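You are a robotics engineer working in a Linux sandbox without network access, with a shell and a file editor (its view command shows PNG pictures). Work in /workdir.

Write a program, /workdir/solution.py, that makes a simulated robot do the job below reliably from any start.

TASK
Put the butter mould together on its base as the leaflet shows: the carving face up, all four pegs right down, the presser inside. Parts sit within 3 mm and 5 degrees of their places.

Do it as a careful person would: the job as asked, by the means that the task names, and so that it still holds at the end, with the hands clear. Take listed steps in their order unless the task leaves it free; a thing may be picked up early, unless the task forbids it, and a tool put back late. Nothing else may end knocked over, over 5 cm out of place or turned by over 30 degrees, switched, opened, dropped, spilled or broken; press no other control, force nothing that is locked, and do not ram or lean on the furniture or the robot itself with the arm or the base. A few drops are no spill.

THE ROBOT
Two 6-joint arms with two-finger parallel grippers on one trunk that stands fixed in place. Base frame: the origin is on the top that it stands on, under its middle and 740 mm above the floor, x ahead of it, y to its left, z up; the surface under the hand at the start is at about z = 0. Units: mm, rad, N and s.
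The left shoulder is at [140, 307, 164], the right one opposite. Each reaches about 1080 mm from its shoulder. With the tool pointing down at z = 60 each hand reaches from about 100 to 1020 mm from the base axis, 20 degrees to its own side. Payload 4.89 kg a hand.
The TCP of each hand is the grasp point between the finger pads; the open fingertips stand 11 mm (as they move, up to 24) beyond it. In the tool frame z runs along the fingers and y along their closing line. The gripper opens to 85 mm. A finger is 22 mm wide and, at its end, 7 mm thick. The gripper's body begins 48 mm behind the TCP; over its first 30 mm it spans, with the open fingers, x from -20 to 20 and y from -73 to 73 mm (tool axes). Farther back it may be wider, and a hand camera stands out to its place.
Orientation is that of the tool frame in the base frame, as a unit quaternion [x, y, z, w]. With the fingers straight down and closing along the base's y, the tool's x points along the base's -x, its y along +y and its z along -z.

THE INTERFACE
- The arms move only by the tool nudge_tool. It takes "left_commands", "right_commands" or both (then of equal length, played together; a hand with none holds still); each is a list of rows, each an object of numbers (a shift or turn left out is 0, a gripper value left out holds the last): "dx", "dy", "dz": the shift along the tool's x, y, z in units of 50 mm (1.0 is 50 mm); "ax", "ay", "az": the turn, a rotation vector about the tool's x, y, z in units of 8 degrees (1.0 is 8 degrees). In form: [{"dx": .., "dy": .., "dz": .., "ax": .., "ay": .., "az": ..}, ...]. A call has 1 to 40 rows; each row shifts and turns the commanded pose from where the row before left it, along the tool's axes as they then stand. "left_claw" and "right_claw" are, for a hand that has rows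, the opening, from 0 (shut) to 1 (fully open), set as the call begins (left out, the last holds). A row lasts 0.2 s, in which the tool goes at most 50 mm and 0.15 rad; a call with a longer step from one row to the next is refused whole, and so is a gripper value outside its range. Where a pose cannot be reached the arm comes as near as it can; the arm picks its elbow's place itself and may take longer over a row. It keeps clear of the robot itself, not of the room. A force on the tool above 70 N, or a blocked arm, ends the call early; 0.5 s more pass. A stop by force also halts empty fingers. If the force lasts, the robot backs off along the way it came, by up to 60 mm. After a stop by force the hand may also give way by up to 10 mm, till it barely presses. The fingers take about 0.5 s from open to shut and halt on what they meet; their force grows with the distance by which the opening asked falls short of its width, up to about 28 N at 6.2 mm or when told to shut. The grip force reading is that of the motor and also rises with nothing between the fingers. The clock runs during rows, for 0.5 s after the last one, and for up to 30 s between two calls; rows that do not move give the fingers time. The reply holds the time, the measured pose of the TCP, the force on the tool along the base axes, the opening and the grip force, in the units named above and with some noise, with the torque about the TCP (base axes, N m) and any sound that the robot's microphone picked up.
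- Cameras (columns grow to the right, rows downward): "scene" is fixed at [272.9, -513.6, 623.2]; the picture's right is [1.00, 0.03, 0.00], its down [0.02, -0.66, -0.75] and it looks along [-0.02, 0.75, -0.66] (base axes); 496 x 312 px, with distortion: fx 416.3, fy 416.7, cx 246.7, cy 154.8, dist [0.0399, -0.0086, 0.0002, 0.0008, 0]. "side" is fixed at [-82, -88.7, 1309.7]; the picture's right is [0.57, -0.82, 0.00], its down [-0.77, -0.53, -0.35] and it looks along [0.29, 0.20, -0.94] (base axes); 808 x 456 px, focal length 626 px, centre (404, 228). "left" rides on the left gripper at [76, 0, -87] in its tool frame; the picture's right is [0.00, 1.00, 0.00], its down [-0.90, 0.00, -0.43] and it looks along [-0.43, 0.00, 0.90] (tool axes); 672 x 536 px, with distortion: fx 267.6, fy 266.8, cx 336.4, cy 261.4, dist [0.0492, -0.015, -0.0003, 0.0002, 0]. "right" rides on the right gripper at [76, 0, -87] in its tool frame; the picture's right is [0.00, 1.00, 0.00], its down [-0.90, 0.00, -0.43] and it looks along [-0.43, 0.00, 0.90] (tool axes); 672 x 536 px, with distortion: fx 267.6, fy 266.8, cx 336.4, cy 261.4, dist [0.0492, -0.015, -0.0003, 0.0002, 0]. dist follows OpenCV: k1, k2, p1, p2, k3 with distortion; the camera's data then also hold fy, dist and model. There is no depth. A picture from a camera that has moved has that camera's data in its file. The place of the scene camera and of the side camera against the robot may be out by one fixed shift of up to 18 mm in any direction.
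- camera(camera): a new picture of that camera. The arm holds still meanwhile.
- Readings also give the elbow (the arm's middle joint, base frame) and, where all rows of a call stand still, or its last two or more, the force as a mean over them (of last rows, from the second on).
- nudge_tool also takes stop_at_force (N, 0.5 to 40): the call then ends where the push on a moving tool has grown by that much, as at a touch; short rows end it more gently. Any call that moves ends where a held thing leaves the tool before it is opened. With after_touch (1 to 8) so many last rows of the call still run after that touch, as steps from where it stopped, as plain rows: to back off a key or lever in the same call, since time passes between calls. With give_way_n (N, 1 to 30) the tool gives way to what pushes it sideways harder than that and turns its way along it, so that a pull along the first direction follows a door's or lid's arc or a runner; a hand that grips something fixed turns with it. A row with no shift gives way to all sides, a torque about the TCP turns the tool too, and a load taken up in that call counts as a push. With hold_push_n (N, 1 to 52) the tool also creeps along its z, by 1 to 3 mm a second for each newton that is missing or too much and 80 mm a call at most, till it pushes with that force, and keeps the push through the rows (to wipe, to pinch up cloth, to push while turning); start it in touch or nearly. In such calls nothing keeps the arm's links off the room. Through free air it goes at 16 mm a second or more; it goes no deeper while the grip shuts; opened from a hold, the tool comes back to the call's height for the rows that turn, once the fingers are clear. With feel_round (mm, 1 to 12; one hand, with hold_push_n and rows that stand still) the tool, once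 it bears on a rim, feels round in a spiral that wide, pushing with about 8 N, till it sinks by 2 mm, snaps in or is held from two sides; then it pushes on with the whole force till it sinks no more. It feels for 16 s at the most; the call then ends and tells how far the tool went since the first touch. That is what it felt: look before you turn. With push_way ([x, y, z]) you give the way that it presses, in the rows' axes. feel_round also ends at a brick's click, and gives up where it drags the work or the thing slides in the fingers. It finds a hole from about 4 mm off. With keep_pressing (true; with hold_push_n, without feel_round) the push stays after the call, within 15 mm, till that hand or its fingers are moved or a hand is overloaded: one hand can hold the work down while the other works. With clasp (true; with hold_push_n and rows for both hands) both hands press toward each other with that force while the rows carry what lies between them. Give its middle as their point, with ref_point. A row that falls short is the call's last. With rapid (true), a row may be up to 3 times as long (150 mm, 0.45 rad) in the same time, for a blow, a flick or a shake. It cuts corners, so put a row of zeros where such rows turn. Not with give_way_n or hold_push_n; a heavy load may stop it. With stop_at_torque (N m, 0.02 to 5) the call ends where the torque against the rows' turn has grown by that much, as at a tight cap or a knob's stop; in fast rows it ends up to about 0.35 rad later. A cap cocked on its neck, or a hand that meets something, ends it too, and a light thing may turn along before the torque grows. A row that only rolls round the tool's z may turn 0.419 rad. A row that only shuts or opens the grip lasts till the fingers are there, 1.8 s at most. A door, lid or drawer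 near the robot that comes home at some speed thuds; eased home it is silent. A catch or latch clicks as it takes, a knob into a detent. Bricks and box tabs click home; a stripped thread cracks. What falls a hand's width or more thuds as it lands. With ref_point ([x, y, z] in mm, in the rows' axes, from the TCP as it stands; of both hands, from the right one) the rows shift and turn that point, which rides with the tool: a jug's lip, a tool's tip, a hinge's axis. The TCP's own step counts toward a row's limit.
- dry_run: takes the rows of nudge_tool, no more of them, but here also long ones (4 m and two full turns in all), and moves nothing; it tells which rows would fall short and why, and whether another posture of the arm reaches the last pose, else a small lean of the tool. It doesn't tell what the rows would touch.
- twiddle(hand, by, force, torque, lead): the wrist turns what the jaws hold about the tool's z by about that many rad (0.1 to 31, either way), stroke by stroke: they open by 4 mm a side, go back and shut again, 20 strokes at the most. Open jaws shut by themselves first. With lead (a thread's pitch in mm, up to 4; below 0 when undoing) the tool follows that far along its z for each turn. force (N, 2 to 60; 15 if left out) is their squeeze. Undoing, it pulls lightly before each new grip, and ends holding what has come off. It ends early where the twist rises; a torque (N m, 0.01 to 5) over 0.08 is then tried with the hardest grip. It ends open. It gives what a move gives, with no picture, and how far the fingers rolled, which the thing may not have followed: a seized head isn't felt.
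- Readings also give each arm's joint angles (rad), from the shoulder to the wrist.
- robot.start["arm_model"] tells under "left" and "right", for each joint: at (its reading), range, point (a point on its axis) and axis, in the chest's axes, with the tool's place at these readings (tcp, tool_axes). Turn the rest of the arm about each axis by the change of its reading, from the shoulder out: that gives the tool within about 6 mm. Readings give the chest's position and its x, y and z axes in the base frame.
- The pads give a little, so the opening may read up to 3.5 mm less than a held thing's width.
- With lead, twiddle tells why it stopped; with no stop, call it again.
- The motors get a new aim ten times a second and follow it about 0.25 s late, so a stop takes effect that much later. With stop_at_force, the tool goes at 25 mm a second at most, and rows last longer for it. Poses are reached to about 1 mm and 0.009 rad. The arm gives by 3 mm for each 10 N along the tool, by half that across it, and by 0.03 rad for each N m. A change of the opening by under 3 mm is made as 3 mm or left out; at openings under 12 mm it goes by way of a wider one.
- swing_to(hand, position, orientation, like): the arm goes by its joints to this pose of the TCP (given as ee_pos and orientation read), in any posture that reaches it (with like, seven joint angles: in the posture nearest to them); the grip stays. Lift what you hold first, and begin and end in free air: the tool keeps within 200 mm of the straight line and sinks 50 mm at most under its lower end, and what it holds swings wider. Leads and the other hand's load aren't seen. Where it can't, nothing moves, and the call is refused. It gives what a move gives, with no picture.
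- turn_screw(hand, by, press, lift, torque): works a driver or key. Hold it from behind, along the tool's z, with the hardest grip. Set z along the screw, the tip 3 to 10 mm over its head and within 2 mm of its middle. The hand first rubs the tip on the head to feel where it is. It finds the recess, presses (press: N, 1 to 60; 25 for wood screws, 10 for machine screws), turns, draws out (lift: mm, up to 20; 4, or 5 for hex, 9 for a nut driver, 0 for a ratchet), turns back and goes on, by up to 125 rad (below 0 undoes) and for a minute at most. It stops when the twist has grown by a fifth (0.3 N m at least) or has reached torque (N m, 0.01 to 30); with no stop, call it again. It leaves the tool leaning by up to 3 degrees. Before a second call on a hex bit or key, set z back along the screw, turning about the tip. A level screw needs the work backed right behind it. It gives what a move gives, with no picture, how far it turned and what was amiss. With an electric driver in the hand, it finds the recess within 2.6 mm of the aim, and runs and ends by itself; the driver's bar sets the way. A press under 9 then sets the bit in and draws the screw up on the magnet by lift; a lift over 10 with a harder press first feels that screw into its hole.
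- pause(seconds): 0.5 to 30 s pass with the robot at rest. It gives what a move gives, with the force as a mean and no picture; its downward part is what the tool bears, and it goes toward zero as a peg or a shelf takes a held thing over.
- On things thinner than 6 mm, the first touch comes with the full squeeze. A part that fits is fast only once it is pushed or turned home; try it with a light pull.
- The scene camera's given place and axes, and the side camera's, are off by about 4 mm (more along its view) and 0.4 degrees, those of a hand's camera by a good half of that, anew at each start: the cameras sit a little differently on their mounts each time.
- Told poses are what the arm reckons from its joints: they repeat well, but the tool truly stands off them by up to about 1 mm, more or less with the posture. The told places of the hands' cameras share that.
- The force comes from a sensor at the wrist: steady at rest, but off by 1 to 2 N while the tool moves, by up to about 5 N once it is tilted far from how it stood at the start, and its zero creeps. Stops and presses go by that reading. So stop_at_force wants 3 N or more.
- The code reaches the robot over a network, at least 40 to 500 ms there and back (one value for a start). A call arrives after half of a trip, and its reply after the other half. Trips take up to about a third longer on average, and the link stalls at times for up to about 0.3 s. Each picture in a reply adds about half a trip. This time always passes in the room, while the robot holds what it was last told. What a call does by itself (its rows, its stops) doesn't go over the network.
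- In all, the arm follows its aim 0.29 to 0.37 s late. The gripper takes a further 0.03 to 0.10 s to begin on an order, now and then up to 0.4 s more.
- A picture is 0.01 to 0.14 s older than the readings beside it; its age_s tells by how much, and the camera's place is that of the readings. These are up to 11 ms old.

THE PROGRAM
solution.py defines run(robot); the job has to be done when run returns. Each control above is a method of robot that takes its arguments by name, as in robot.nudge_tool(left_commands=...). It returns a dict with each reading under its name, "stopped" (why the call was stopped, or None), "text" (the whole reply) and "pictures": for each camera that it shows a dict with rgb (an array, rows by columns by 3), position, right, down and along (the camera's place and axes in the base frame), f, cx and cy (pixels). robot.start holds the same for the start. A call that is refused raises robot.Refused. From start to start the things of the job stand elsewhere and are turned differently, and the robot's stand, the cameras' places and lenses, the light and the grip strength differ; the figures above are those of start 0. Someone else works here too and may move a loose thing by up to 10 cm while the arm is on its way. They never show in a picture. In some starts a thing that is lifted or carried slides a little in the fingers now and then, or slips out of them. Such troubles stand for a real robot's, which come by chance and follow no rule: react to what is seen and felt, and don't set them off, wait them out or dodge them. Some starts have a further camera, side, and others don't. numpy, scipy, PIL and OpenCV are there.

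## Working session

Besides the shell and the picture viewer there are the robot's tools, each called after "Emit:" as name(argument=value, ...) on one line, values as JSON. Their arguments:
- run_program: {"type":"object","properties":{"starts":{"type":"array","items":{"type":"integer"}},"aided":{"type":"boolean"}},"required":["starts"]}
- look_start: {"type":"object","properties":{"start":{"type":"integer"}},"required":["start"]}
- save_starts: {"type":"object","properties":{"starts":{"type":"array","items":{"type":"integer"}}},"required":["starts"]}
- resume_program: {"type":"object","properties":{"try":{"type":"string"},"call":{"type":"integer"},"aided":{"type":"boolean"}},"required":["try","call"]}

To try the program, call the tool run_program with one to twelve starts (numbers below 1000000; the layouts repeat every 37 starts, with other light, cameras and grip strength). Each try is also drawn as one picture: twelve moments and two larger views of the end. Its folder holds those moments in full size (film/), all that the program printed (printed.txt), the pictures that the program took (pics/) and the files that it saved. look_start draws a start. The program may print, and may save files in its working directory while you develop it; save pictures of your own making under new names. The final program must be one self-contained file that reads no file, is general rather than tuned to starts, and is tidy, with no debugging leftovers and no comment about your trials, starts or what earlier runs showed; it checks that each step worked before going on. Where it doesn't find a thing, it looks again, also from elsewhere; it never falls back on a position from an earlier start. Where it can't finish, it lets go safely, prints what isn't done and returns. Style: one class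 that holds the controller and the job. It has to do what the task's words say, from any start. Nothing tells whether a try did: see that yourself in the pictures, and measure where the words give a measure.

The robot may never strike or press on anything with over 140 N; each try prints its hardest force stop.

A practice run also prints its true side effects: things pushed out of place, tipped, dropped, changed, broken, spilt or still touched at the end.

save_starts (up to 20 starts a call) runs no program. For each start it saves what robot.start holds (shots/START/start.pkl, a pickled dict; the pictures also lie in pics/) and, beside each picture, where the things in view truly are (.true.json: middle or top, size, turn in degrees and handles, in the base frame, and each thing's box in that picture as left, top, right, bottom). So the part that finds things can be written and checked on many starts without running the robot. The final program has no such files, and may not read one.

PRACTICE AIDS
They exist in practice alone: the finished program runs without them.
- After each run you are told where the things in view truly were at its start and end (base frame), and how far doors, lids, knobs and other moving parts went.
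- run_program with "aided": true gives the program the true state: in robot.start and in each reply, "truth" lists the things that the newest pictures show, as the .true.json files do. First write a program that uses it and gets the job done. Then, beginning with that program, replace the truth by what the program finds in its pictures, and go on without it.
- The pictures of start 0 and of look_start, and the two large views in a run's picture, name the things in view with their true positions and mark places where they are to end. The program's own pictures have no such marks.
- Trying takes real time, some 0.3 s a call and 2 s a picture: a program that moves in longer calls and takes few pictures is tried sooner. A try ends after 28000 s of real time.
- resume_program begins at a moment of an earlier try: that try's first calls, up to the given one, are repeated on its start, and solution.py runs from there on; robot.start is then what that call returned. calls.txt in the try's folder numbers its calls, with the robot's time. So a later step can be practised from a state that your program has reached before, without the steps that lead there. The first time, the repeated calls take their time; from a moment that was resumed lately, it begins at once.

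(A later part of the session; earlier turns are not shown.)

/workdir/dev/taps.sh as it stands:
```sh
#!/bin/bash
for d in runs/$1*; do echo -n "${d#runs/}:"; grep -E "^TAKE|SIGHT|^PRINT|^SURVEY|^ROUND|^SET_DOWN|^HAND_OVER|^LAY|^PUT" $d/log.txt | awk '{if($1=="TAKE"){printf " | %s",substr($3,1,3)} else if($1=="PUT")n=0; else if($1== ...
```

```bash
cd /workdir; bash dev/taps.sh 050; grep -h "TEXT" runs/050*/log.txt | cut -c1-160 | sed 's/[0-9.]\+/N/g' | sort | uniq -c | sort -rn | head -12
```

```text
050_start140: SURVEY | pla -0.1 | end 0.4 | end 0.2 | sid 0.2 | sid 0.8 | peg 0.5 | peg -0.3 | peg 0.2 | peg -0.2 | pre 37.3 0.5 ROUND [ The mould is put together.]
050_start145: SURVEY | pla 0.6 | end 0.4 | end 0.4 | sid 27.2 0.5 | sid -0.2 | peg 0.9 | peg 1.6 | peg 0.5 | peg 0.4 | pre [ the presser slipped out of the left hand] ROUND | pre 37.3 -0.2 ROUND [ The mould is put together.]
050_start149: SURVEY | pla 0.3 | end 1.0 | end 0.4 | sid 0.7 | sid 0.1 | peg -0.4 | peg 0.2 | peg -0.2 | peg -0.0 | pre 37.4 -0.6 ROUND [ The mould is put together.]
050_start150: SURVEY | pla 0.0 | end 0.1 | end 0.5 | sid -0.1 | sid 0.4 | peg -0.4 | peg 0.3 | peg 0.0 | peg -0.3 | pre 37.2 0.4 ROUND [ The mould is put together.]
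050_start151: SURVEY | pla 0.2 | end 0.9 | end 1.0 | sid [ the side board slipped out of the left hand] ROUND | sid -0.1 | sid 0.2 | peg 0.4 | peg -0.5 | peg 0.3 | peg -0.5 | pre 40.1 -1.4 ROUND [ The mould is put together.]
050_start152: SURVEY | pla 0.8 | end 0.0 | end 0.4 | sid 0.3 | sid [ the side board slipped out of the left hand] ROUND SURVEY | sid 0.1 | peg 0.2 | peg 0.1 | peg -0.5 | peg -0.6 | pre 36.3 -0.0 ROUND [ The mould is put together.]
050_start153: SURVEY | pla 0.0 | end 0.6 | end 0.1 | sid 0.1 | sid 0.7 | peg 0.1 | peg -0.4 | peg 0.0 | peg -0.4 | pre 41.1 51.4 37.0 3.6 3.7 -3.3 ROUND [ The mould is put together.]
050_start154: SURVEY | pla -0.0 | end -0.1 | end 0.5 | sid 0.2 | sid 0.2 | peg -0.0 | peg 0.2 | peg -0.2 | peg -0.6 | pre 37.4 -0.7 ROUND [ The mould is put together.]
050_start155: SURVEY | pla 0.6 | end 0.6 | end 0.3 | sid 0.1 | sid 0.3 | peg 0.1 | peg -0.2 | peg -0.1 | peg -0.4 | pre 37.5 -0.7 ROUND [ The mould is put together.]
050_start168: SURVEY ROUND | pla 0.2 | end 0.1 | end [ the end board slipped out of the left hand] ROUND | end 0.8 | sid -0.2 | sid 0.7 | peg 0.1 | peg 0.2 | peg -0.6 | peg -0.3 | pre 37.2 0.0 ROUND [ The mould is put together.]
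050_start181: SURVEY | pla 6.8 0.5 | end -0.1 | end 1.4 | sid 0.6 | sid 0.3 | peg 0.5 | peg 0.3 | peg -0.4 | peg 0.2 | pre 43.6 37.9 2.1 ROUND [ The mould is put together.]
050_start183: SURVEY | pla 0.5 | end 0.3 | end 0.7 | sid -0.3 | sid 0.6 | peg 0.1 | peg -0.1 | peg 0.1 | peg 0.2 | pre 37.5 -0.7 ROUND [ The mould is put together.]
      1       TEXT heard: thud
```

Emit:
run_program(starts=[156,157,158,159,160,161,162,163,164,165,166,167], aided=true)

```text
start 156: the program ran to its end; ended at 706 s after 316 calls; force stops 0; side effects: none; picture: runs/051_start156/film.png
truly, at the start (base frame, mm): mould base middle [203.0, 134.0, 13.0], turned -17.0 degrees; carved plate middle [455.0, 164.0, 7.0], turned 93.0 degrees; end board middle [550.0, -205.0, 28.0], turned 21.0 degrees; side board middle [210.0, 332.0, 28.0], turned 69.0 degrees; end board middle [285.0, -32.0, 28.0], turned -107.0 degrees; side board middle [406.0, 435.0, 28.0], turned -134.0 degrees; corner peg middle [400.0, -8.0, 49.0], turned -92.0 degrees; corner peg middle [398.0, -58.0, 49.0], turned -92.0 degrees; corner peg middle [397.0, -108.0, 49.0], turned -92.0 degrees; corner peg middle [396.0, -158.0, 49.0], turned -92.0 degrees; butter presser middle [320.0, -251.0, 42.0], turned 174.0 degrees; leaflet middle [624.0, 85.0, 133.0], turned -88.0 degrees; buttermilk basin middle [650.0, -360.0, 43.0], turned -90.0 degrees; peg block middle [398.0, -83.0, 18.0], turned -92.0 degrees
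truly, at the end (base frame, mm): mould base middle [204.0, 135.0, 13.0], turned -17.0 degrees; carved plate middle [205.0, 135.0, 25.0], turned -17.0 degrees; end board middle [144.0, 154.0, 50.0], turned 72.0 degrees; side board middle [216.0, 171.0, 50.0], turned -17.0 degrees; end board middle [265.0, 116.0, 50.0], turned -107.0 degrees; side board middle [193.0, 99.0, 50.0], turned 163.0 degrees; corner peg middle [133.0, 118.0, 53.0], turned -108.0 degrees; corner peg middle [254.0, 80.0, 53.0], turned 73.0 degrees; corner peg middle [156.0, 190.0, 53.0], turned -107.0 degrees; corner peg middle [276.0, 152.0, 53.0], turned 163.0 degrees; butter presser middle [206.0, 135.0, 74.0], turned 163.0 degrees
The mould is put together.

start 157: the program ran to its end; ended at 854 s after 349 calls; force stops 0; side effects: none; picture: runs/051_start157/film.png
truly, at the start (base frame, mm): mould base middle [393.0, 211.0, 13.0], turned -170.0 degrees; carved plate middle [446.0, 382.0, 7.0], turned 0.0 degrees; end board middle [480.0, -124.0, 28.0], turned 91.0 degrees; side board middle [67.0, 201.0, 28.0], turned 105.0 degrees; end board middle [253.0, -60.0, 28.0], turned -123.0 degrees; side board middle [187.0, 215.0, 28.0], turned 69.0 degrees; corner peg middle [424.0, -5.0, 49.0], turned -91.0 degrees; corner peg middle [423.0, -55.0, 49.0], turned -91.0 degrees; corner peg middle [421.0, -105.0, 49.0], turned -91.0 degrees; corner peg middle [420.0, -155.0, 49.0], turned -91.0 degrees; butter presser middle [209.0, -204.0, 42.0], turned 64.0 degrees; leaflet middle [638.0, 162.0, 133.0], turned -93.0 degrees; buttermilk basin middle [650.0, -310.0, 43.0], turned -90.0 degrees; peg block middle [422.0, -80.0, 18.0], turned -91.0 degrees
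truly, at the end (base frame, mm): mould base middle [392.0, 211.0, 13.0], turned -170.0 degrees; carved plate middle [393.0, 211.0, 25.0], turned 11.0 degrees; end board middle [331.0, 200.0, 50.0], turned 101.0 degrees; side board middle [386.0, 249.0, 50.0], turned 10.0 degrees; end board middle [455.0, 223.0, 50.0], turned -79.0 degrees; side board middle [399.0, 174.0, 50.0], turned 10.0 degrees; corner peg middle [337.0, 162.0, 53.0], turned -49.0 degrees; corner peg middle [462.0, 185.0, 53.0], turned -169.0 degrees; corner peg middle [324.0, 237.0, 53.0], turned -110.0 degrees; corner peg middle [448.0, 260.0, 53.0], turned -80.0 degrees; butter presser middle [393.0, 212.0, 74.0], turned 10.0 degrees
the plate isn't where it was
the plate slipped out of the right hand
The mould is put together.

start 158: the program ran to its end; ended at 740 s after 301 calls; force stops 0; side effects: none; picture: runs/051_start158/film.png
truly, at the start (base frame, mm): mould base middle [273.0, 165.0, 13.0], turned 13.0 degrees; carved plate middle [348.0, 398.0, 7.0], turned -64.0 degrees; end board middle [170.0, -109.0, 28.0], turned -142.0 degrees; side board middle [399.0, 295.0, 28.0], turned -174.0 degrees; end board middle [459.0, 111.0, 28.0], turned -41.0 degrees; side board middle [478.0, 480.0, 28.0], turned 123.0 degrees; corner peg middle [421.0, -3.0, 49.0], turned -85.0 degrees; corner peg middle [425.0, -52.0, 49.0], turned -85.0 degrees; corner peg middle [429.0, -102.0, 49.0], turned -85.0 degrees; corner peg middle [433.0, -152.0, 49.0], turned -85.0 degrees; butter presser middle [299.0, -194.0, 42.0], turned -6.0 degrees; leaflet middle [654.0, 177.0, 133.0], turned -89.0 degrees; buttermilk basin middle [650.0, -310.0, 43.0], turned -90.0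 degrees; peg block middle [427.0, -77.0, 18.0], turned -85.0 degrees; butter paddle middle [530.0, 624.0, 7.0], turned 93.0 degrees
truly, at the end (base frame, mm): mould base middle [274.0, 167.0, 13.0], turned 13.0 degrees; carved plate middle [274.0, 167.0, 25.0], turned -167.0 degrees; end board middle [212.0, 153.0, 50.0], turned -77.0 degrees; side board middle [265.0, 204.0, 50.0], turned -167.0 degrees; end board middle [335.0, 181.0, 50.0], turned -77.0 degrees; side board middle [282.0, 130.0, 50.0], turned 13.0 degrees; corner peg middle [220.0, 116.0, 53.0], turned -77.0 degrees; corner peg middle [204.0, 190.0, 53.0], turned -76.0 degrees; corner peg middle [343.0, 144.0, 53.0], turned 13.0 degrees; corner peg middle [327.0, 219.0, 53.0], turned 13.0 degrees; butter presser middle [274.0, 167.0, 74.0], turned 13.0 degrees
The mould is put together.

start 159: the program ran to its end; ended at 666 s after 303 calls; force stops 0; side effects: none; picture: runs/051_start159/film.png
truly, at the start (base frame, mm): mould base middle [166.0, -198.0, 13.0], turned -161.0 degrees; carved plate middle [232.0, 47.0, 7.0], turned 171.0 degrees; end board middle [418.0, -6.0, 28.0], turned -78.0 degrees; side board middle [346.0, -75.0, 28.0], turned -67.0 degrees; end board middle [580.0, -422.0, 28.0], turned -74.0 degrees; side board middle [379.0, 106.0, 28.0], turned 5.0 degrees; corner peg middle [436.0, -200.0, 49.0], turned -80.0 degrees; corner peg middle [444.0, -250.0, 49.0], turned -80.0 degrees; corner peg middle [452.0, -299.0, 49.0], turned -80.0 degrees; corner peg middle [461.0, -348.0, 49.0], turned -80.0 degrees; butter presser middle [221.0, -441.0, 42.0], turned 118.0 degrees; buttermilk basin middle [650.0, -610.0, 43.0], turned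 -90.0 degrees; leaflet middle [628.0, -123.0, 133.0], turned -89.0 degrees; peg block middle [448.0, -274.0, 18.0], turned -80.0 degrees
truly, at the end (base frame, mm): mould base middle [167.0, -197.0, 13.0], turned -161.0 degrees; carved plate middle [167.0, -197.0, 25.0], turned -161.0 degrees; end board middle [226.0, -176.0, 50.0], turned -71.0 degrees; side board middle [154.0, -161.0, 50.0], turned -161.0 degrees; end board middle [107.0, -218.0, 50.0], turned -70.0 degrees; side board middle [180.0, -233.0, 50.0], turned 19.0 degrees; corner peg middle [94.0, -182.0, 53.0], turned -103.0 degrees; corner peg middle [121.0, -254.0, 53.0], turned 110.0 degrees; corner peg middle [239.0, -212.0, 53.0], turned 19.0 degrees; corner peg middle [213.0, -140.0, 53.0], turned -102.0 degrees; butter presser middle [166.0, -198.0, 74.0], turned -160.0 degrees
The mould is put together.

start 160: the program ran to its end; ended at 711 s after 303 calls; force stops 0; side effects: none; picture: runs/051_start160/film.png
truly, at the start (base frame, mm): mould base middle [223.0, 104.0, 13.0], turned 165.0 degrees; carved plate middle [433.0, 260.0, 7.0], turned 83.0 degrees; end board middle [478.0, 167.0, 28.0], turned 8.0 degrees; side board middle [395.0, 428.0, 28.0], turned -79.0 degrees; end board middle [307.0, -348.0, 28.0], turned 139.0 degrees; side board middle [204.0, 398.0, 28.0], turned 102.0 degrees; corner peg middle [458.0, -1.0, 49.0], turned -78.0 degrees; corner peg middle [469.0, -50.0, 49.0], turned -78.0 degrees; corner peg middle [479.0, -99.0, 49.0], turned -78.0 degrees; corner peg middle [489.0, -148.0, 49.0], turned -78.0 degrees; butter presser middle [248.0, -110.0, 42.0], turned -21.0 degrees; leaflet middle [662.0, 43.0, 133.0],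 turned -89.0 degrees; buttermilk basin middle [650.0, -360.0, 43.0], turned -90.0 degrees; peg block middle [474.0, -74.0, 18.0], turned -78.0 degrees
truly, at the end (base frame, mm): mould base middle [223.0, 104.0, 13.0], turned 166.0 degrees; carved plate middle [223.0, 104.0, 25.0], turned 166.0 degrees; end board middle [284.0, 89.0, 50.0], turned 76.0 degrees; side board middle [213.0, 67.0, 50.0], turned 166.0 degrees; end board middle [161.0, 119.0, 50.0], turned -104.0 degrees; side board middle [232.0, 141.0, 50.0], turned 166.0 degrees; corner peg middle [152.0, 82.0, 53.0], turned -105.0 degrees; corner peg middle [275.0, 52.0, 53.0], turned 166.0 degrees; corner peg middle [293.0, 126.0, 53.0], turned -45.0 degrees; corner peg middle [170.0, 156.0, 53.0], turned -74.0 degrees; butter presser middle [224.0, 103.0, 74.0], turned -14.0 degrees
The mould is put together.

start 161: the program ran to its end; ended at 675 s after 318 calls; force stops 0; side effects: none; picture: runs/051_start161/film.png
truly, at the start (base frame, mm): mould base middle [232.0, 106.0, 13.0], turned 178.0 degrees; carved plate middle [174.0, 260.0, 7.0], turned -141.0 degrees; end board middle [479.0, -82.0, 28.0], turned 94.0 degrees; side board middle [317.0, 304.0, 28.0], turned -92.0 degrees; end board middle [342.0, -228.0, 28.0], turned 96.0 degrees; side board middle [450.0, 144.0, 28.0], turned 27.0 degrees; corner peg middle [400.0, -40.0, 49.0], turned -91.0 degrees; corner peg middle [399.0, -90.0, 49.0], turned -91.0 degrees; corner peg middle [398.0, -140.0, 49.0], turned -91.0 degrees; corner peg middle [397.0, -190.0, 49.0], turned -91.0 degrees; butter presser middle [236.0, -198.0, 42.0], turned 70.0 degrees; leaflet middle [659.0, 98.0, 133.0],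 turned -90.0 degrees; buttermilk basin middle [650.0, -410.0, 43.0], turned -90.0 degrees; chicory canister middle [690.0, -730.0, 67.0], turned -82.0 degrees; peg block middle [398.0, -115.0, 18.0], turned -91.0 degrees
truly, at the end (base frame, mm): mould base middle [233.0, 107.0, 13.0], turned 178.0 degrees; carved plate middle [233.0, 107.0, 25.0], turned 178.0 degrees; end board middle [296.0, 105.0, 50.0], turned 88.0 degrees; side board middle [234.0, 145.0, 50.0], turned 178.0 degrees; end board middle [169.0, 110.0, 50.0], turned 88.0 degrees; side board middle [231.0, 70.0, 50.0], turned -2.0 degrees; corner peg middle [168.0, 72.0, 53.0], turned -92.0 degrees; corner peg middle [171.0, 148.0, 53.0], turned -92.0 degrees; corner peg middle [298.0, 143.0, 53.0], turned 178.0 degrees; corner peg middle [294.0, 67.0, 53.0], turned -62.0 degrees; butter presser middle [232.0, 107.0, 74.0], turned -2.0 degrees
the peg isn't seen to sit right
The mould is put together.

start 162: the program ran to its end; ended at 736 s after 308 calls; force stops 0; side effects: none; picture: runs/051_start162/film.png
truly, at the start (base frame, mm): mould base middle [205.0, 170.0, 13.0], turned -90.0 degrees; carved plate middle [168.0, -9.0, 7.0], turned 16.0 degrees; end board middle [383.0, 30.0, 28.0], turned -85.0 degrees; side board middle [305.0, 153.0, 28.0], turned -93.0 degrees; end board middle [339.0, 273.0, 28.0], turned -36.0 degrees; side board middle [250.0, 517.0, 28.0], turned 109.0 degrees; corner peg middle [278.0, 23.0, 49.0], turned -91.0 degrees; corner peg middle [276.0, -27.0, 49.0], turned -91.0 degrees; corner peg middle [275.0, -77.0, 49.0], turned -91.0 degrees; corner peg middle [274.0, -127.0, 49.0], turned -91.0 degrees; butter presser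 middle [144.0, -245.0, 42.0], turned 20.0 degrees; leaflet middle [544.0, 243.0, 133.0], turned -89.0 degrees; buttermilk basin middle [550.0, -310.0, 43.0], turned -90.0 degrees; butter paddle middle [430.0, 624.0, 7.0], turned 93.0 degrees; peg block middle [276.0, -52.0, 18.0], turned -91.0 degrees
truly, at the end (base frame, mm): mould base middle [206.0, 169.0, 13.0], turned -90.0 degrees; carved plate middle [206.0, 169.0, 25.0], turned -90.0 degrees; end board middle [205.0, 233.0, 50.0], turned 0.0 degrees; side board middle [244.0, 170.0, 50.0], turned -89.0 degrees; end board middle [206.0, 106.0, 50.0], turned -180.0 degrees; side board middle [168.0, 169.0, 50.0], turned -89.0 degrees; corner peg middle [169.0, 106.0, 53.0], turned -148.0 degrees; corner peg middle [245.0, 107.0, 53.0], turned 151.0 degrees; corner peg middle [243.0, 233.0, 53.0], turned -59.0 degrees; corner peg middle [167.0, 233.0, 53.0], turned -30.0 degrees; butter presser middle [206.0, 170.0, 74.0], turned 91.0 degrees
The mould is put together.

start 163: the program ran to its end; ended at 681 s after 306 calls; force stops 0; side effects: none; picture: runs/051_start163/film.png
truly, at the start (base frame, mm): mould base middle [188.0, -32.0, 13.0], turned -176.0 degrees; carved plate middle [169.0, 254.0, 7.0], turned 117.0 degrees; end board middle [405.0, -381.0, 28.0], turned -26.0 degrees; side board middle [293.0, 94.0, 28.0], turned -20.0 degrees; end board middle [445.0, -87.0, 28.0], turned 134.0 degrees; side board middle [336.0, 188.0, 28.0], turned -170.0 degrees; corner peg middle [282.0, -182.0, 49.0], turned -79.0 degrees; corner peg middle [291.0, -231.0, 49.0], turned -79.0 degrees; corner peg middle [300.0, -281.0, 49.0], turned -79.0 degrees; corner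 peg middle [310.0, -330.0, 49.0], turned -79.0 degrees; butter presser middle [230.0, -436.0, 42.0], turned 136.0 degrees; leaflet middle [612.0, -89.0, 133.0], turned -86.0 degrees; buttermilk basin middle [650.0, -510.0, 43.0], turned -90.0 degrees; peg block middle [296.0, -256.0, 18.0], turned -79.0 degrees
truly, at the end (base frame, mm): mould base middle [187.0, -34.0, 13.0], turned -175.0 degrees; carved plate middle [187.0, -34.0, 25.0], turned -175.0 degrees; end board middle [124.0, -40.0, 50.0], turned 95.0 degrees; side board middle [184.0, 4.0, 50.0], turned 6.0 degrees; end board middle [250.0, -28.0, 50.0], turned 95.0 degrees; side board middle [190.0, -72.0, 50.0], turned -175.0 degrees; corner peg middle [127.0, -77.0, 53.0], turned -85.0 degrees; corner peg middle [247.0, 10.0, 53.0], turned -86.0 degrees; corner peg middle [253.0, -66.0, 53.0], turned 4.0 degrees; corner peg middle [121.0, -2.0, 53.0], turned 125.0 degrees; butter presser middle [187.0, -34.0, 74.0], turned 6.0 degrees
The mould is put together.

start 164: the program ran to its end; ended at 1143 s after 470 calls; force stops 0; side effects: none; picture: runs/051_start164/film.png
truly, at the start (base frame, mm): mould base middle [154.0, 152.0, 13.0], turned 71.0 degrees; carved plate middle [377.0, 489.0, 7.0], turned -59.0 degrees; end board middle [175.0, -40.0, 28.0], turned -134.0 degrees; side board middle [430.0, 364.0, 28.0], turned 161.0 degrees; end board middle [392.0, -128.0, 28.0], turned -40.0 degrees; side board middle [381.0, 246.0, 28.0], turned -102.0 degrees; corner peg middle [347.0, 121.0, 49.0], turned -103.0 degrees; corner peg middle [336.0, 72.0, 49.0], turned -103.0 degrees; corner peg middle [324.0, 24.0, 49.0], turned -103.0 degrees; corner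 peg middle [313.0, -25.0, 49.0], turned -103.0 degrees; butter presser middle [166.0, -180.0, 42.0], turned 146.0 degrees; leaflet middle [663.0, 126.0, 133.0], turned -91.0 degrees; buttermilk basin middle [650.0, -310.0, 43.0], turned -90.0 degrees; peg block middle [330.0, 48.0, 18.0], turned -103.0 degrees; chicory canister middle [690.0, -630.0, 67.0], turned -82.0 degrees; butter paddle middle [530.0, 624.0, 7.0], turned 93.0 degrees
truly, at the end (base frame, mm): mould base middle [154.0, 152.0, 13.0], turned 72.0 degrees; carved plate middle [154.0, 152.0, 25.0], turned -108.0 degrees; end board middle [134.0, 92.0, 50.0], turned 162.0 degrees; side board middle [117.0, 164.0, 50.0], turned 72.0 degrees; end board middle [174.0, 212.0, 50.0], turned -18.0 degrees; side board middle [190.0, 140.0, 50.0], turned 72.0 degrees; corner peg middle [171.0, 80.0, 53.0], turned 161.0 degrees; corner peg middle [210.0, 200.0, 53.0], turned -84.0 degrees; corner peg middle [137.0, 224.0, 53.0], turned -74.0 degrees; corner peg middle [98.0, 104.0, 53.0], turned -109.0 degrees; butter presser middle [153.0, 152.0, 74.0], turned 72.0 degrees
the plate slipped out of the left hand
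the side board slipped out of the left hand
the peg doesn't go into its place
the peg slipped out of the left hand
the left arm finds no way
The mould is put together.

start 165: the program ran to its end; ended at 650 s after 307 calls; force stops 0; side effects: none; picture: runs/051_start165/film.png
truly, at the start (base frame, mm): mould base middle [328.0, 154.0, 13.0], turned 173.0 degrees; carved plate middle [171.0, 302.0, 7.0], turned -26.0 degrees; end board middle [110.0, -42.0, 28.0], turned -10.0 degrees; side board middle [99.0, 208.0, 28.0], turned 4.0 degrees; end board middle [185.0, 113.0, 28.0], turned 91.0 degrees; side board middle [339.0, 364.0, 28.0], turned 170.0 degrees; corner peg middle [405.0, 11.0, 49.0], turned -108.0 degrees; corner peg middle [389.0, -37.0, 49.0], turned -108.0 degrees; corner peg middle [374.0, -85.0, 49.0], turned -108.0 degrees; corner peg middle [358.0, -132.0, 49.0], turned -108.0 degrees; butter presser middle [234.0, -165.0, 42.0], turned -84.0 degrees; buttermilk basin middle [600.0, -310.0, 43.0], turned -90.0 degrees; leaflet middle [587.0, 101.0, 133.0], turned -87.0 degrees; peg block middle [381.0, -61.0, 18.0], turned -108.0 degrees; butter paddle middle [480.0, 624.0, 7.0], turned 93.0 degrees; chicory canister middle [640.0, -630.0, 67.0], turned -82.0 degrees
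truly, at the end (base frame, mm): mould base middle [328.0, 154.0, 13.0], turned 173.0 degrees; carved plate middle [327.0, 154.0, 25.0], turned -7.0 degrees; end board middle [390.0, 146.0, 50.0], turned 83.0 degrees; side board middle [323.0, 116.0, 50.0], turned -7.0 degrees; end board middle [265.0, 162.0, 50.0], turned 83.0 degrees; side board middle [333.0, 192.0, 50.0], turned -7.0 degrees; corner peg middle [261.0, 125.0, 53.0], turned -97.0 degrees; corner peg middle [395.0, 185.0, 53.0], turned 173.0 degrees; corner peg middle [270.0, 200.0, 53.0], turned -97.0 degrees; corner peg middle [386.0, 109.0, 53.0], turned 173.0 degrees; butter presser middle [327.0, 154.0, 74.0], turned 173.0 degrees
The mould is put together.

start 166: the program ran to its end; ended at 662 s after 303 calls; force stops 0; side effects: none; picture: runs/051_start166/film.png
truly, at the start (base frame, mm): mould base middle [305.0, 45.0, 13.0], turned -180.0 degrees; carved plate middle [184.0, 259.0, 7.0], turned 58.0 degrees; end board middle [472.0, 3.0, 28.0], turned 91.0 degrees; side board middle [58.0, 210.0, 28.0], turned -106.0 degrees; end board middle [368.0, -175.0, 28.0], turned 101.0 degrees; side board middle [444.0, 350.0, 28.0], turned -33.0 degrees; corner peg middle [455.0, -88.0, 49.0], turned -79.0 degrees; corner peg middle [465.0, -137.0, 49.0], turned -79.0 degrees; corner peg middle [474.0, -186.0, 49.0], turned -79.0 degrees; corner peg middle [484.0, -235.0, 49.0], turned -79.0 degrees; butter presser middle [407.0, -341.0, 42.0], turned -50.0 degrees; leaflet middle [635.0, 108.0, 133.0], turned -90.0 degrees; peg block middle [469.0, -161.0, 18.0], turned -79.0 degrees; buttermilk basin middle [650.0, -410.0, 43.0], turned -90.0 degrees
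truly, at the end (base frame, mm): mould base middle [306.0, 47.0, 13.0], turned -180.0 degrees; carved plate middle [307.0, 47.0, 25.0], turned 0.0 degrees; end board middle [369.0, 47.0, 50.0], turned 90.0 degrees; side board middle [306.0, 85.0, 50.0], turned -180.0 degrees; end board middle [243.0, 47.0, 50.0], turned 90.0 degrees; side board middle [306.0, 9.0, 50.0], turned 180.0 degrees; corner peg middle [243.0, 9.0, 53.0], turned -90.0 degrees; corner peg middle [243.0, 85.0, 53.0], turned -90.0 degrees; corner peg middle [369.0, 9.0, 53.0], turned 180.0 degrees; corner peg middle [370.0, 85.0, 53.0], turned -60.0 degrees; butter presser middle [307.0, 47.0, 74.0], turned 0.0 degrees
The mould is put together.

start 167: the program ran to its end; ended at 612 s after 306 calls; force stops 0; side effects: none; picture: runs/051_start167/film.png
truly, at the start (base frame, mm): mould base middle [306.0, -46.0, 13.0], turned -178.0 degrees; carved plate middle [168.0, 277.0, 7.0], turned -55.0 degrees; end board middle [110.0, -42.0, 28.0], turned 74.0 degrees; side board middle [320.0, 156.0, 28.0], turned -174.0 degrees; end board middle [389.0, -258.0, 28.0], turned 79.0 degrees; side board middle [508.0, 242.0, 28.0], turned 88.0 degrees; corner peg middle [330.0, -193.0, 49.0], turned -89.0 degrees; corner peg middle [331.0, -243.0, 49.0], turned -89.0 degrees; corner peg middle [331.0, -293.0, 49.0], turned -89.0 degrees; corner peg middle [332.0, -343.0, 49.0], turned -89.0 degrees; butter presser middle [336.0, -455.0, 42.0], turned 131.0 degrees; leaflet middle [642.0, -88.0, 133.0], turned -84.0 degrees; peg block middle [331.0, -268.0, 18.0], turned -89.0 degrees; buttermilk basin middle [650.0, -510.0, 43.0], turned -90.0 degrees; chicory canister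 middle [690.0, -830.0, 67.0], turned -82.0 degrees
truly, at the end (base frame, mm): mould base middle [306.0, -45.0, 13.0], turned -178.0 degrees; carved plate middle [305.0, -45.0, 25.0], turned 2.0 degrees; end board middle [243.0, -47.0, 50.0], turned 92.0 degrees; side board middle [305.0, -6.0, 50.0], turned -178.0 degrees; end board middle [369.0, -43.0, 50.0], turned 92.0 degrees; side board middle [308.0, -83.0, 50.0], turned 2.0 degrees; corner peg middle [245.0, -85.0, 53.0], turned -89.0 degrees; corner peg middle [241.0, -9.0, 53.0], turned -119.0 degrees; corner peg middle [368.0, -4.0, 53.0], turned -28.0 degrees; corner peg middle [370.0, -81.0, 53.0], turned -118.0 degrees; butter presser middle [307.0, -45.0, 74.0], turned -178.0 degrees
The mould is put together.
```

```bash
cd /workdir; bash dev/taps.sh 051; grep -H "TEXT" runs/051*/log.txt | cut -c1-200 | head; grep -n "^PRINT\|^TAKE\|^PUT\|SIGHT peg\|TRACE\|^SET_DOWN\|^HAND\|^LAY\|SEARCH" runs/051_start164/log.txt | cut -c1-150 | sed -n 35,100p
```

```text
051_start156: SURVEY ROUND | pla 0.3 | end -0.0 | end 0.9 | sid -0.1 | sid 0.3 | peg 0.1 | peg 0.4 | peg 0.4 | peg 0.5 | pre 37.4 -0.4 ROUND [ The mould is put together.]
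051_start157: SURVEY | pla [ the plate isn't where it was] ROUND | pla [ the plate slipped out of the right hand] ROUND | pla 0.5 | end -0.2 | end 0.6 | sid 0.2 | sid 0.3 | peg -0.4 | peg -0.4 | peg -0.9 | peg -0.6 | pre 37.1 0.3 ROUND [ The mould is put together.]
051_start158: SURVEY | pla -0.0 | end 0.2 | end 0.6 | sid -0.1 | sid 0.5 | peg 0.2 | peg -0.1 | peg 0.1 | peg -0.2 | pre 37.0 -4.0 ROUND [ The mould is put together.]
051_start159: SURVEY | pla 0.2 | end 0.0 | end 0.7 | sid -0.1 | sid 0.5 | peg -1.0 | peg -1.0 | peg -0.9 | peg -1.5 | pre 37.9 -0.5 ROUND [ The mould is put together.]
051_start160: SURVEY | pla 0.4 | end -0.0 | end 0.1 | sid -0.1 | sid 0.3 | peg 0.6 | peg 0.2 | peg 0.3 | peg 0.8 | pre 39.4 -0.8 ROUND [ The mould is put together.]
051_start161: SURVEY | pla 0.4 | end -0.1 | end 0.3 | sid -0.0 | sid 0.3 | peg 0.5 | peg 0.9 | peg 0.9 | peg 0.2 [ the peg isn't seen to sit right] ROUND | pre 38.5 0.1 ROUND [ The mould is put together.]
051_start162: SURVEY | pla 0.3 | end 0.4 | end 1.1 | sid 0.7 | sid -0.1 | peg 0.8 | peg 0.2 | peg 0.1 | peg 0.7 | pre 39.5 0.6 ROUND [ The mould is put together.]
051_start163: SURVEY | pla 0.1 | end 0.5 | end 0.5 | sid 0.5 | sid 0.1 | peg 1.8 | peg 1.6 | peg 33.0 1.8 | peg -0.2 | pre 38.0 -0.0 ROUND [ The mould is put together.]
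051_start164: SURVEY | pla [ the plate slipped out of the left hand] ROUND SURVEY | pla 0.3 | end 0.1 | end 0.2 | sid [ the side board slipped out of the left hand] ROUND | sid HAND_OVER 0.1 | sid 0.4 | peg 0.8 | peg 85.6 85.9 85.9 38.9 36.3 42.6 36.3 36.2 [ the peg doesn't go into its place] ROUND [ the peg slipped out of the left hand] ROUND | peg HAND_OVER [ the left arm finds no way] ROUND HAND_OVER 0.5 | peg -1.0 | peg -0.4 | pre 36.8 -0.9 ROUND [ The mould is put together.]
051_start165: SURVEY | pla 0.4 | end 0.5 | end 0.2 | sid 0.0 | sid -0.1 | peg 0.1 | peg -0.2 | peg 0.3 | peg 0.1 | pre 36.9 0.5 ROUND [ The mould is put together.]
051_start166: SURVEY | pla 0.1 | end -0.3 | end 0.7 | sid -0.1 | sid 0.2 | peg 0.0 | peg -0.3 | peg -0.4 | peg -0.5 | pre 38.0 -1.2 ROUND [ The mould is put together.]
051_start167: SURVEY | pla 0.3 | end 0.7 | end 0.5 | sid -0.1 | sid 0.4 | peg 0.4 | peg 0.8 | peg -0.2 | peg -0.7 | pre 38.0 -1.3 ROUND [ The mould is put together.]
runs/051_start159/log.txt:      TEXT the right upper arm leant on something, up to 14 N
runs/051_start159/log.txt:      TEXT the right upper arm leant on something, up to 12 N
runs/051_start159/log.txt:      TEXT the right upper arm leant on something, up to 11 N
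runs/051_start164/log.txt:      TEXT heard: thud
runs/051_start164/log.txt:      TEXT heard: thud
579:TAKE left peg w15 c0.0 tilt0
601:PUT left
615:    SIGHT peg h 110.3 [ -0.09   0.96 110.26  -0.03  -0.94   0.14]
628:    SIGHT peg h 79.6 [-0.62  0.65 79.59 -0.32 -0.46 -0.34]
643:    SIGHT peg h 0.8 [ 1.55 -0.16  0.84  0.05 -0.    0.13]
656:TAKE left peg w15 c0.0 tilt0
674:PUT left
685:    SIGHT peg h 110.2 [ -0.76   1.55 110.22   0.97  -0.69   0.17]
694:    SIGHT peg h 79.2 [ 0.8   0.54 79.21  0.05 -0.62  0.26]
706:    SIGHT peg h 85.6 [-8.44  0.16 85.6   0.17  6.41 -0.39]
718:    SIGHT peg h 85.9 [-10.19   0.42  85.88  -0.22   7.25  -0.3 ]
730:    SIGHT peg h 85.9 [ 19.21  -2.12  85.86  -0.85 -14.49   0.39]
742:    SIGHT peg h 38.9 [-0.19  0.82 38.85  0.1  -0.03 -0.12]
752:    SIGHT peg h 36.3 [-0.16  0.56 36.3   0.15 -0.14 -0.17]
762:    SIGHT peg h 42.6 [ 0.96  0.22 42.62 -0.01 -0.36  0.28]
773:    SIGHT peg h 36.3 [-0.06  0.89 36.25  0.12  0.11 -0.27]
783:    SIGHT peg h 36.2 [-0.37 -0.59 36.2   0.2  -0.22  0.22]
786:PRINT the peg doesn't go into its place
799:PRINT the peg slipped out of the left hand
845:    SEARCH peg a0.81 m1.10 at [ 13.94 187.24   6.95] up [-0.06  1.    0.05]
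849:TAKE right peg w8 c19.5 tilt75
869:HAND_OVER right w15 c0.0 tilt0
875:PRINT the left arm finds no way
917:HAND_OVER right w15 c0.0 tilt0
934:PUT left
946:    SIGHT peg h 111.0 [  3.77   1.75 111.01   0.65  -1.38   0.22]
956:    SIGHT peg h 81.0 [-0.01 -0.28 81.03  0.21 -0.38 -0.24]
968:    SIGHT peg h 0.5 [ 0.07  0.7   0.5   0.12 -0.39 -0.27]
980:TAKE right peg w15 c0.0 tilt0
997:PUT right
1008:    SIGHT peg h 107.2 [  2.44  -0.16 107.23  -0.19  -0.12  -0.12]
1016:    SIGHT peg h 78.4 [-0.48  0.68 78.39 -0.15  0.57 -0.05]
1026:    SIGHT peg h -1.0 [ 0.07  0.71 -0.97  0.14 -0.1  -0.09]
1036:TAKE right peg w15 c0.0 tilt0
1053:PUT right
1061:    SIGHT peg h 109.1 [  1.21   0.32 109.06  -0.09  -0.55   0.08]
1068:    SIGHT peg h 78.6 [ 0.6  -0.11 78.57 -0.37 -0.23  0.15]
1077:    SIGHT peg h -0.4 [-0.98  0.69 -0.35  0.05 -0.05 -0.25]
1087:TAKE right presser w32 c0.0 tilt0
1102:PUT right
1197:PRINT The mould is put together.
```

```bash
cd /workdir && grep -n -B8 -A3 "leant" runs/051_start159/log.txt | cut -c1-190 | head -60; sed -n 674,800p runs/051_start164/log.txt | grep -v "^TRAV\|fit v.* \(base\|plate\|peg block\|presser\)" | cut -c1-180
```

```text
675-  #293 t638.0 r rows19  pos [  20.2 -218.1  210.1] F [-0.3 -0.3  0.7] w 22.8 g 0 
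676-  #294 look v84
677-TRAVEL right
678-TRAVEL left
679-TRAVEL right
680-TRAVEL left
681-TRAVEL right
682-  #295 t647.3 r rows40  pos [ 257.9 -314.4  211.2] F [ 0.4 -0.4  0.1] w 22.8 g 0 
683:      TEXT the right upper arm leant on something, up to 14 N
684-  #296 t648.7 r rows3  pos [ 257.9 -314.4  211.2] F [ 0.3 -0.3  0.2] w 22.8 g 0 
685:      TEXT the right upper arm leant on something, up to 12 N
686-  #297 look v85
687-TRAVEL right
688-  #298 t653.5 r rows17  pos [ 313.7 -177.5  210.8] F [ 0.3 -0.5  0.7] w 22.8 g 0 
689:      TEXT the right upper arm leant on something, up to 11 N
690-  #299 look v86
691-TRAVEL right
692-  #300 t657.2 r rows13  pos [222.3 -60.1 210.7] F [ 0.5 -1.2  0.5] w 22.8 g 0 
PUT left
  #284 t682.1 l rows20  pos [ 98.  106.  213.6] F [-0.1 -0.2  0.3] w 14.8 g 39 
  #285 look v85
    fit v85 peg a0.40 n102 at [ 98.95 106.27 121.28] step [ 0.2   0.47  0.11  0.19 -0.08 -0.  ]
    RIVAL peg a0.40->0.60 n105 [-0.15  1.06  0.22  0.68  0.06 -0.  ]
    fit v85 side board a0.84 n155 at [118.64 166.47  20.3 ] step [-0.15  0.02 -0.04 -0.01  0.01 -0.04]
    fit v85 end board a0.82 n52 at [174.18 214.29  21.24] step [-0.29 -0.72 -0.05  0.01  0.    0.03]
    fit v85 side board a0.85 n155 at [118.65 166.47  20.3 ] step [-0.15  0.01 -0.03 -0.02  0.02 -0.04]
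    SIGHT peg h 110.2 [ -0.76   1.55 110.22   0.97  -0.69   0.17]
  #286 t684.2 l rows5  pos [ 99.6 105.4 182.4] F [-0.5 -1.  -0.5] w 14.8 g 39 
  #287 look v86
    fit v86 peg a0.56 n109 at [100.2  105.46  90.35] step [ 0.22  0.57  0.07  0.3  -0.12 -0.  ]
    fit v86 side board a0.78 n151 at [118.41 166.06  20.31] step [-0.28 -0.06  0.11 -0.01  0.01  0.2 ]
    fit v86 end board a0.64 n51 at [173.54 214.23  21.06] step [ 0.25 -0.85 -0.08  0.01 -0.    0.23]
    fit v86 side board a0.77 n150 at [118.43 166.07  20.29] step [-0.27 -0.08  0.09 -0.03  0.03  0.17]
    SIGHT peg h 79.2 [ 0.8   0.54 79.21  0.05 -0.62  0.26]
  #288 t686.2 l rows5 {'stop_at': 5.0} pos [ 99.8 105.  171.1] F [-1.2  0.1  0.1] w 14.8 g 38 
  #289 t687.4 l rows11 {'stop_at': 5.0} pos [ 99.9 104.6 170.8] F [-0.8 -0.6  0.7] w 14.8 g 38 in row 3 (left hand): the force on the tool changed by as much
  #290 t688.7 l rows3  pos [ 99.8 104.6 187.8] F [-0.2 -0.4  0.3] w 14.8 g 39 
  #291 look v87
    fit v87 peg a0.50 n109 at [ 99.74 104.62  95.79] step [ 0.06  0.15  0.04  0.13 -0.03  0.  ]
    RIVAL peg a0.50->0.59 n112 [-9.05  0.5   1.03  0.23  6.68 -0.18]
    fit v87 side board a0.83 n137 at [118.36 166.05  20.43] step [-0.49  0.09  0.2  -0.02  0.01  0.16]
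    fit v87 end board a0.68 n51 at [174.75 214.04  21.08] step [-0.82 -0.89 -0.07  0.01 -0.    0.25]
    fit v87 side board a0.83 n137 at [118.42 166.07  20.36] step [-0.46  0.04  0.13 -0.05  0.03  0.14]
    SIGHT peg h 85.6 [-8.44  0.16 85.6   0.17  6.41 -0.39]
  #292 t693.3 l rows17 {'stop_at': 5.0} pos [ 98.3 105.6 170.3] F [-0.4 -0.6 -0.9] w 14.8 g 38 
  #293 t694.4 l rows11 {'stop_at': 5.0} pos [ 98.3 105.5 170.3] F [-0.5 -0.3  0.5] w 14.8 g 39 in row 3 (left hand): the force on the tool changed by as much
  #294 t695.7 l rows3  pos [ 98.  106.1 187.2] F [-0.4 -0.8 -0.9] w 14.8 g 39 
  #295 look v88
    fit v88 peg a0.39 n112 at [ 98.87 105.46  95.82] step [ 0.09 -0.11  0.08 -0.05 -0.03 -0.  ]
    RIVAL peg a0.39->0.58 n122 [-9.69  0.38  1.19  0.12  7.2  -0.22]
    fit v88 side board a0.77 n137 at [118.4  166.21  20.51] step [-0.45  0.13  0.31 -0.02  0.01  0.07]
    fit v88 end board a0.80 n51 at [174.13 214.47  21.05] step [-0.14 -0.95 -0.08  0.01  0.    0.21]
    fit v88 side board a0.77 n137 at [118.49 166.23  20.42] step [-0.39  0.05  0.21 -0.06 -0.    0.07]
    SIGHT peg h 85.9 [-10.19   0.42  85.88  -0.22   7.25  -0.3 ]
  #296 t700.6 l rows19 {'stop_at': 5.0} pos [ 96.8 105.1 169.8] F [-1.  -1.   0.6] w 14.8 g 39 
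  #297 t701.9 l rows11 {'stop_at': 5.0} pos [ 96.6 105.  168.4] F [-0.3 -0.8  1.1] w 14.8 g 39 in row 3 (left hand): the force on the tool changed by as much
  #298 t703.3 l rows3  pos [ 96.5 105.1 185.5] F [ 0.2 -0.2 -0.7] w 14.8 g 39 
  #299 look v89
    fit v89 peg a0.36 n124 at [ 99.33 104.32  95.01] step [-0.19  0.03  0.03 -0.03  0.15 -0.  ]
    RIVAL peg a0.36->0.60 n104 [ 19.38  -1.33   1.8   -0.65 -14.43   0.38]
    fit v89 side board a0.92 n160 at [118.63 166.03  20.23] step [-0.22 -0.12  0.17 -0.02  0.01  0.31]
    fit v89 end board a0.84 n45 at [174.07 214.24  20.93] step [-0.16 -1.03 -0.06  0.01 -0.    0.21]
    fit v89 side board a0.92 n160 at [118.66 166.01  20.21] step [-0.22 -0.16  0.16 -0.06  0.04  0.28]
    SIGHT peg h 85.9 [ 19.21  -2.12  85.86  -0.85 -14.49   0.39]
  #300 t711.6 l rows36 {'stop_at': 5.0} pos [100.2 104.9 170.7] F [ 0.1 -0.2  0.3] w 14.8 g 38 
  #301 t714.6 l rows11 {'stop_at': 5.0} pos [100.6 105.2 146.1] F [ 0.1 -0.2  1.8] w 14.8 g 39 
  #302 t716.1 l rows12 {'stop_at': 5.0} pos [100.6 105.3 142.5] F [-0.7 -0.5  0.3] w 14.8 g 39 in row 3 (left hand): the force on the tool changed by as much
  #303 look v90
    fit v90 peg a0.67 n61 at [100.16 105.85  50.95] step [-0.01  0.22 -0.08  0.08 -0.01 -0.  ]
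    RIVAL peg a0.67->0.79 n61 [ 0.05 -0.12 -0.97  0.01  0.    0.  ]
    fit v90 side board a0.84 n130 at [119.19 165.87  20.63] step [-0.5  -0.78  0.4   0.02 -0.02  0.22]
    fit v90 end board a0.60 n62 at [173.33 214.79  21.06] step [ 0.69 -1.05 -0.14  0.02 -0.    0.35]
    fit v90 side board a0.82 n130 at [119.17 165.94  20.57] step [-0.44 -0.75  0.34  0.07 -0.05  0.2 ]
    SIGHT peg h 38.9 [-0.19  0.82 38.85  0.1  -0.03 -0.12]
  #304 t718.1 l rows5 {'stop_at': 5.0} pos [100.3 104.4 146.9] F [-0.6  0.2 -0.8] w 14.8 g 39 
  #305 t719.8 l rows12 {'stop_at': 5.0} pos [100.  104.4 140. ] F [-0.9 -0.9  0.4] w 14.8 g 39 in row 5 (left hand): the force on the tool changed by as much
  #306 look v91
    fit v91 peg a0.70 n59 at [ 99.67 104.82  47.46] step [ 0.01  0.06 -0.02  0.07 -0.01  0.  ]
    fit v91 side board a0.80 n138 at [118.37 165.11  20.62] step [-1.44 -0.31  0.37  0.02 -0.01  0.31]
    fit v91 end board a0.82 n44 at [174.17 214.37  21.06] step [-0.36 -0.93 -0.15  0.02 -0.    0.39]
    fit v91 side board a0.72 n131 at [118.56 165.32  20.37] step [-1.18 -0.43  0.11  0.03 -0.01  0.26]
    SIGHT peg h 36.3 [-0.16  0.56 36.3   0.15 -0.14 -0.17]
  #307 t722.3 l rows7 {'stop_at': 5.0} pos [100.8 104.  146.6] F [-0.7  1.2 -0.6] w 14.8 g 39 
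  #308 t723.4 l rows12 {'stop_at': 5.0} pos [100.9 103.8 146.4] F [-0.5  1.  -0.2] w 14.8 g 38 in row 3 (left hand): the force on the tool changed by as much
  #309 look v92
    fit v92 peg a0.80 n66 at [100.74 103.87  53.85] step [ 0.03  0.21 -0.01  0.14 -0.02  0.  ]
    fit v92 side board a0.84 n131 at [118.57 165.02  20.58] step [-1.25 -0.47  0.25  0.02 -0.01  0.27]
    fit v92 end board a0.82 n50 at [174.09 214.3   21.11] step [-0.3  -1.02 -0.14  0.02  0.    0.42]
    fit v92 side board a0.83 n130 at [118.56 165.08  20.53] step [-1.19 -0.45  0.2   0.04 -0.02  0.23]
    SIGHT peg h 42.6 [ 0.96  0.22 42.62 -0.01 -0.36  0.28]
  #310 t726.7 l rows11 {'stop_at': 5.0} pos [100.9 104.1 172.1] F [-0.7 -0.5  0.2] w 14.8 g 39 
  #311 t729.6 l rows11 {'stop_at': 5.0} pos [100.9 104.7 146.8] F [ 0.  -0.5  0.5] w 14.8 g 39 
  #312 t731.3 l rows12 {'stop_at': 5.0} pos [100.9 104.5 140.1] F [-1.5 -0.3 -0.1] w 14.8 g 39 in row 6 (left hand): the force on the tool changed by as much
  #313 look v93
    fit v93 peg a0.75 n58 at [ 99.99 104.94  47.54] step [ 0.   -0.06 -0.02  0.01 -0.01  0.  ]
    fit v93 side board a0.75 n134 at [118.65 165.08  20.76] step [-1.32 -0.46  0.39  0.01 -0.01  0.08]
    fit v93 end board a0.78 n44 at [174.39 214.36  21.13] step [-0.53 -1.   -0.13  0.02 -0.    0.47]
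    fit v93 side board a0.74 n131 at [118.71 165.17  20.65] step [-1.22 -0.5   0.28  0.03 -0.04  0.07]
    SIGHT peg h 36.3 [-0.06  0.89 36.25  0.12  0.11 -0.27]
  #314 t733.8 l rows7 {'stop_at': 5.0} pos [100.  104.2 146.1] F [ 0.6  1.6 -1.2] w 14.8 g 39 
  #315 t735.5 l rows12 {'stop_at': 5.0} pos [100.  103.5 140.1] F [-0.9  0.2  0.7] w 14.8 g 38 in row 5 (left hand): the force on the tool changed by as much
  #316 look v94
    fit v94 peg a0.76 n58 at [ 99.59 103.88  47.53] step [ 0.04  0.22  0.    0.14 -0.02  0.  ]
    fit v94 side board a0.80 n142 at [118.3  164.59  21.01] step [-1.67 -0.27  0.62  0.05 -0.04  0.11]
    fit v94 end board a0.81 n47 at [174.42 214.1   21.11] step [-0.63 -0.96 -0.15  0.03 -0.    0.47]
    fit v94 side board a0.79 n128 at [118.99 165.3   20.17] step [-0.8  -0.72 -0.23  0.07  0.08  0.01]
    SIGHT peg h 36.2 [-0.37 -0.59 36.2   0.2  -0.22  0.22]
  #317 t738.1 l rows8 {'stop_at': 5.0} pos [101.2 104.2 146.6] F [-0.7 -0.2 -1.2] w 14.8 g 39 
  #318 t739.5 l rows12 {'stop_at': 5.0} pos [101.3 104.2 144.2] F [-0.9 -0.3 -1.3] w 14.8 g 39 in row 4 (left hand): the force on the tool changed by as much
PRINT the peg doesn't go into its place
REVIEW
  #319 t741.6 l rows7  pos [101.4 104.4 214.8] F [-0.4 -0.7 -0.7] w 14.8 g 39 
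ROUND [154.08 153.88  12.16]
  #320 t746.8 l rows22  pos [  7.  162.7 210.2] F [-0.3 -0.4 -0.3] w 14.8 g 39 
  #321 look v95
    fit v95 peg a0.80 n102 at [  4.65 163.54 117.72] step [ 0.11 -0.44  0.06 -0.17 -0.04  0.  ]
  #322 t749.7 l rows40  pos [ 20.1 133.7 216.2] F [-1.3  0.3 -0.7] w 0.0 g 28 in row 10 (left hand): the held thing left the tool; the comma
      TEXT heard: thud
PRINT the peg slipped out of the left hand
REVIEW
```

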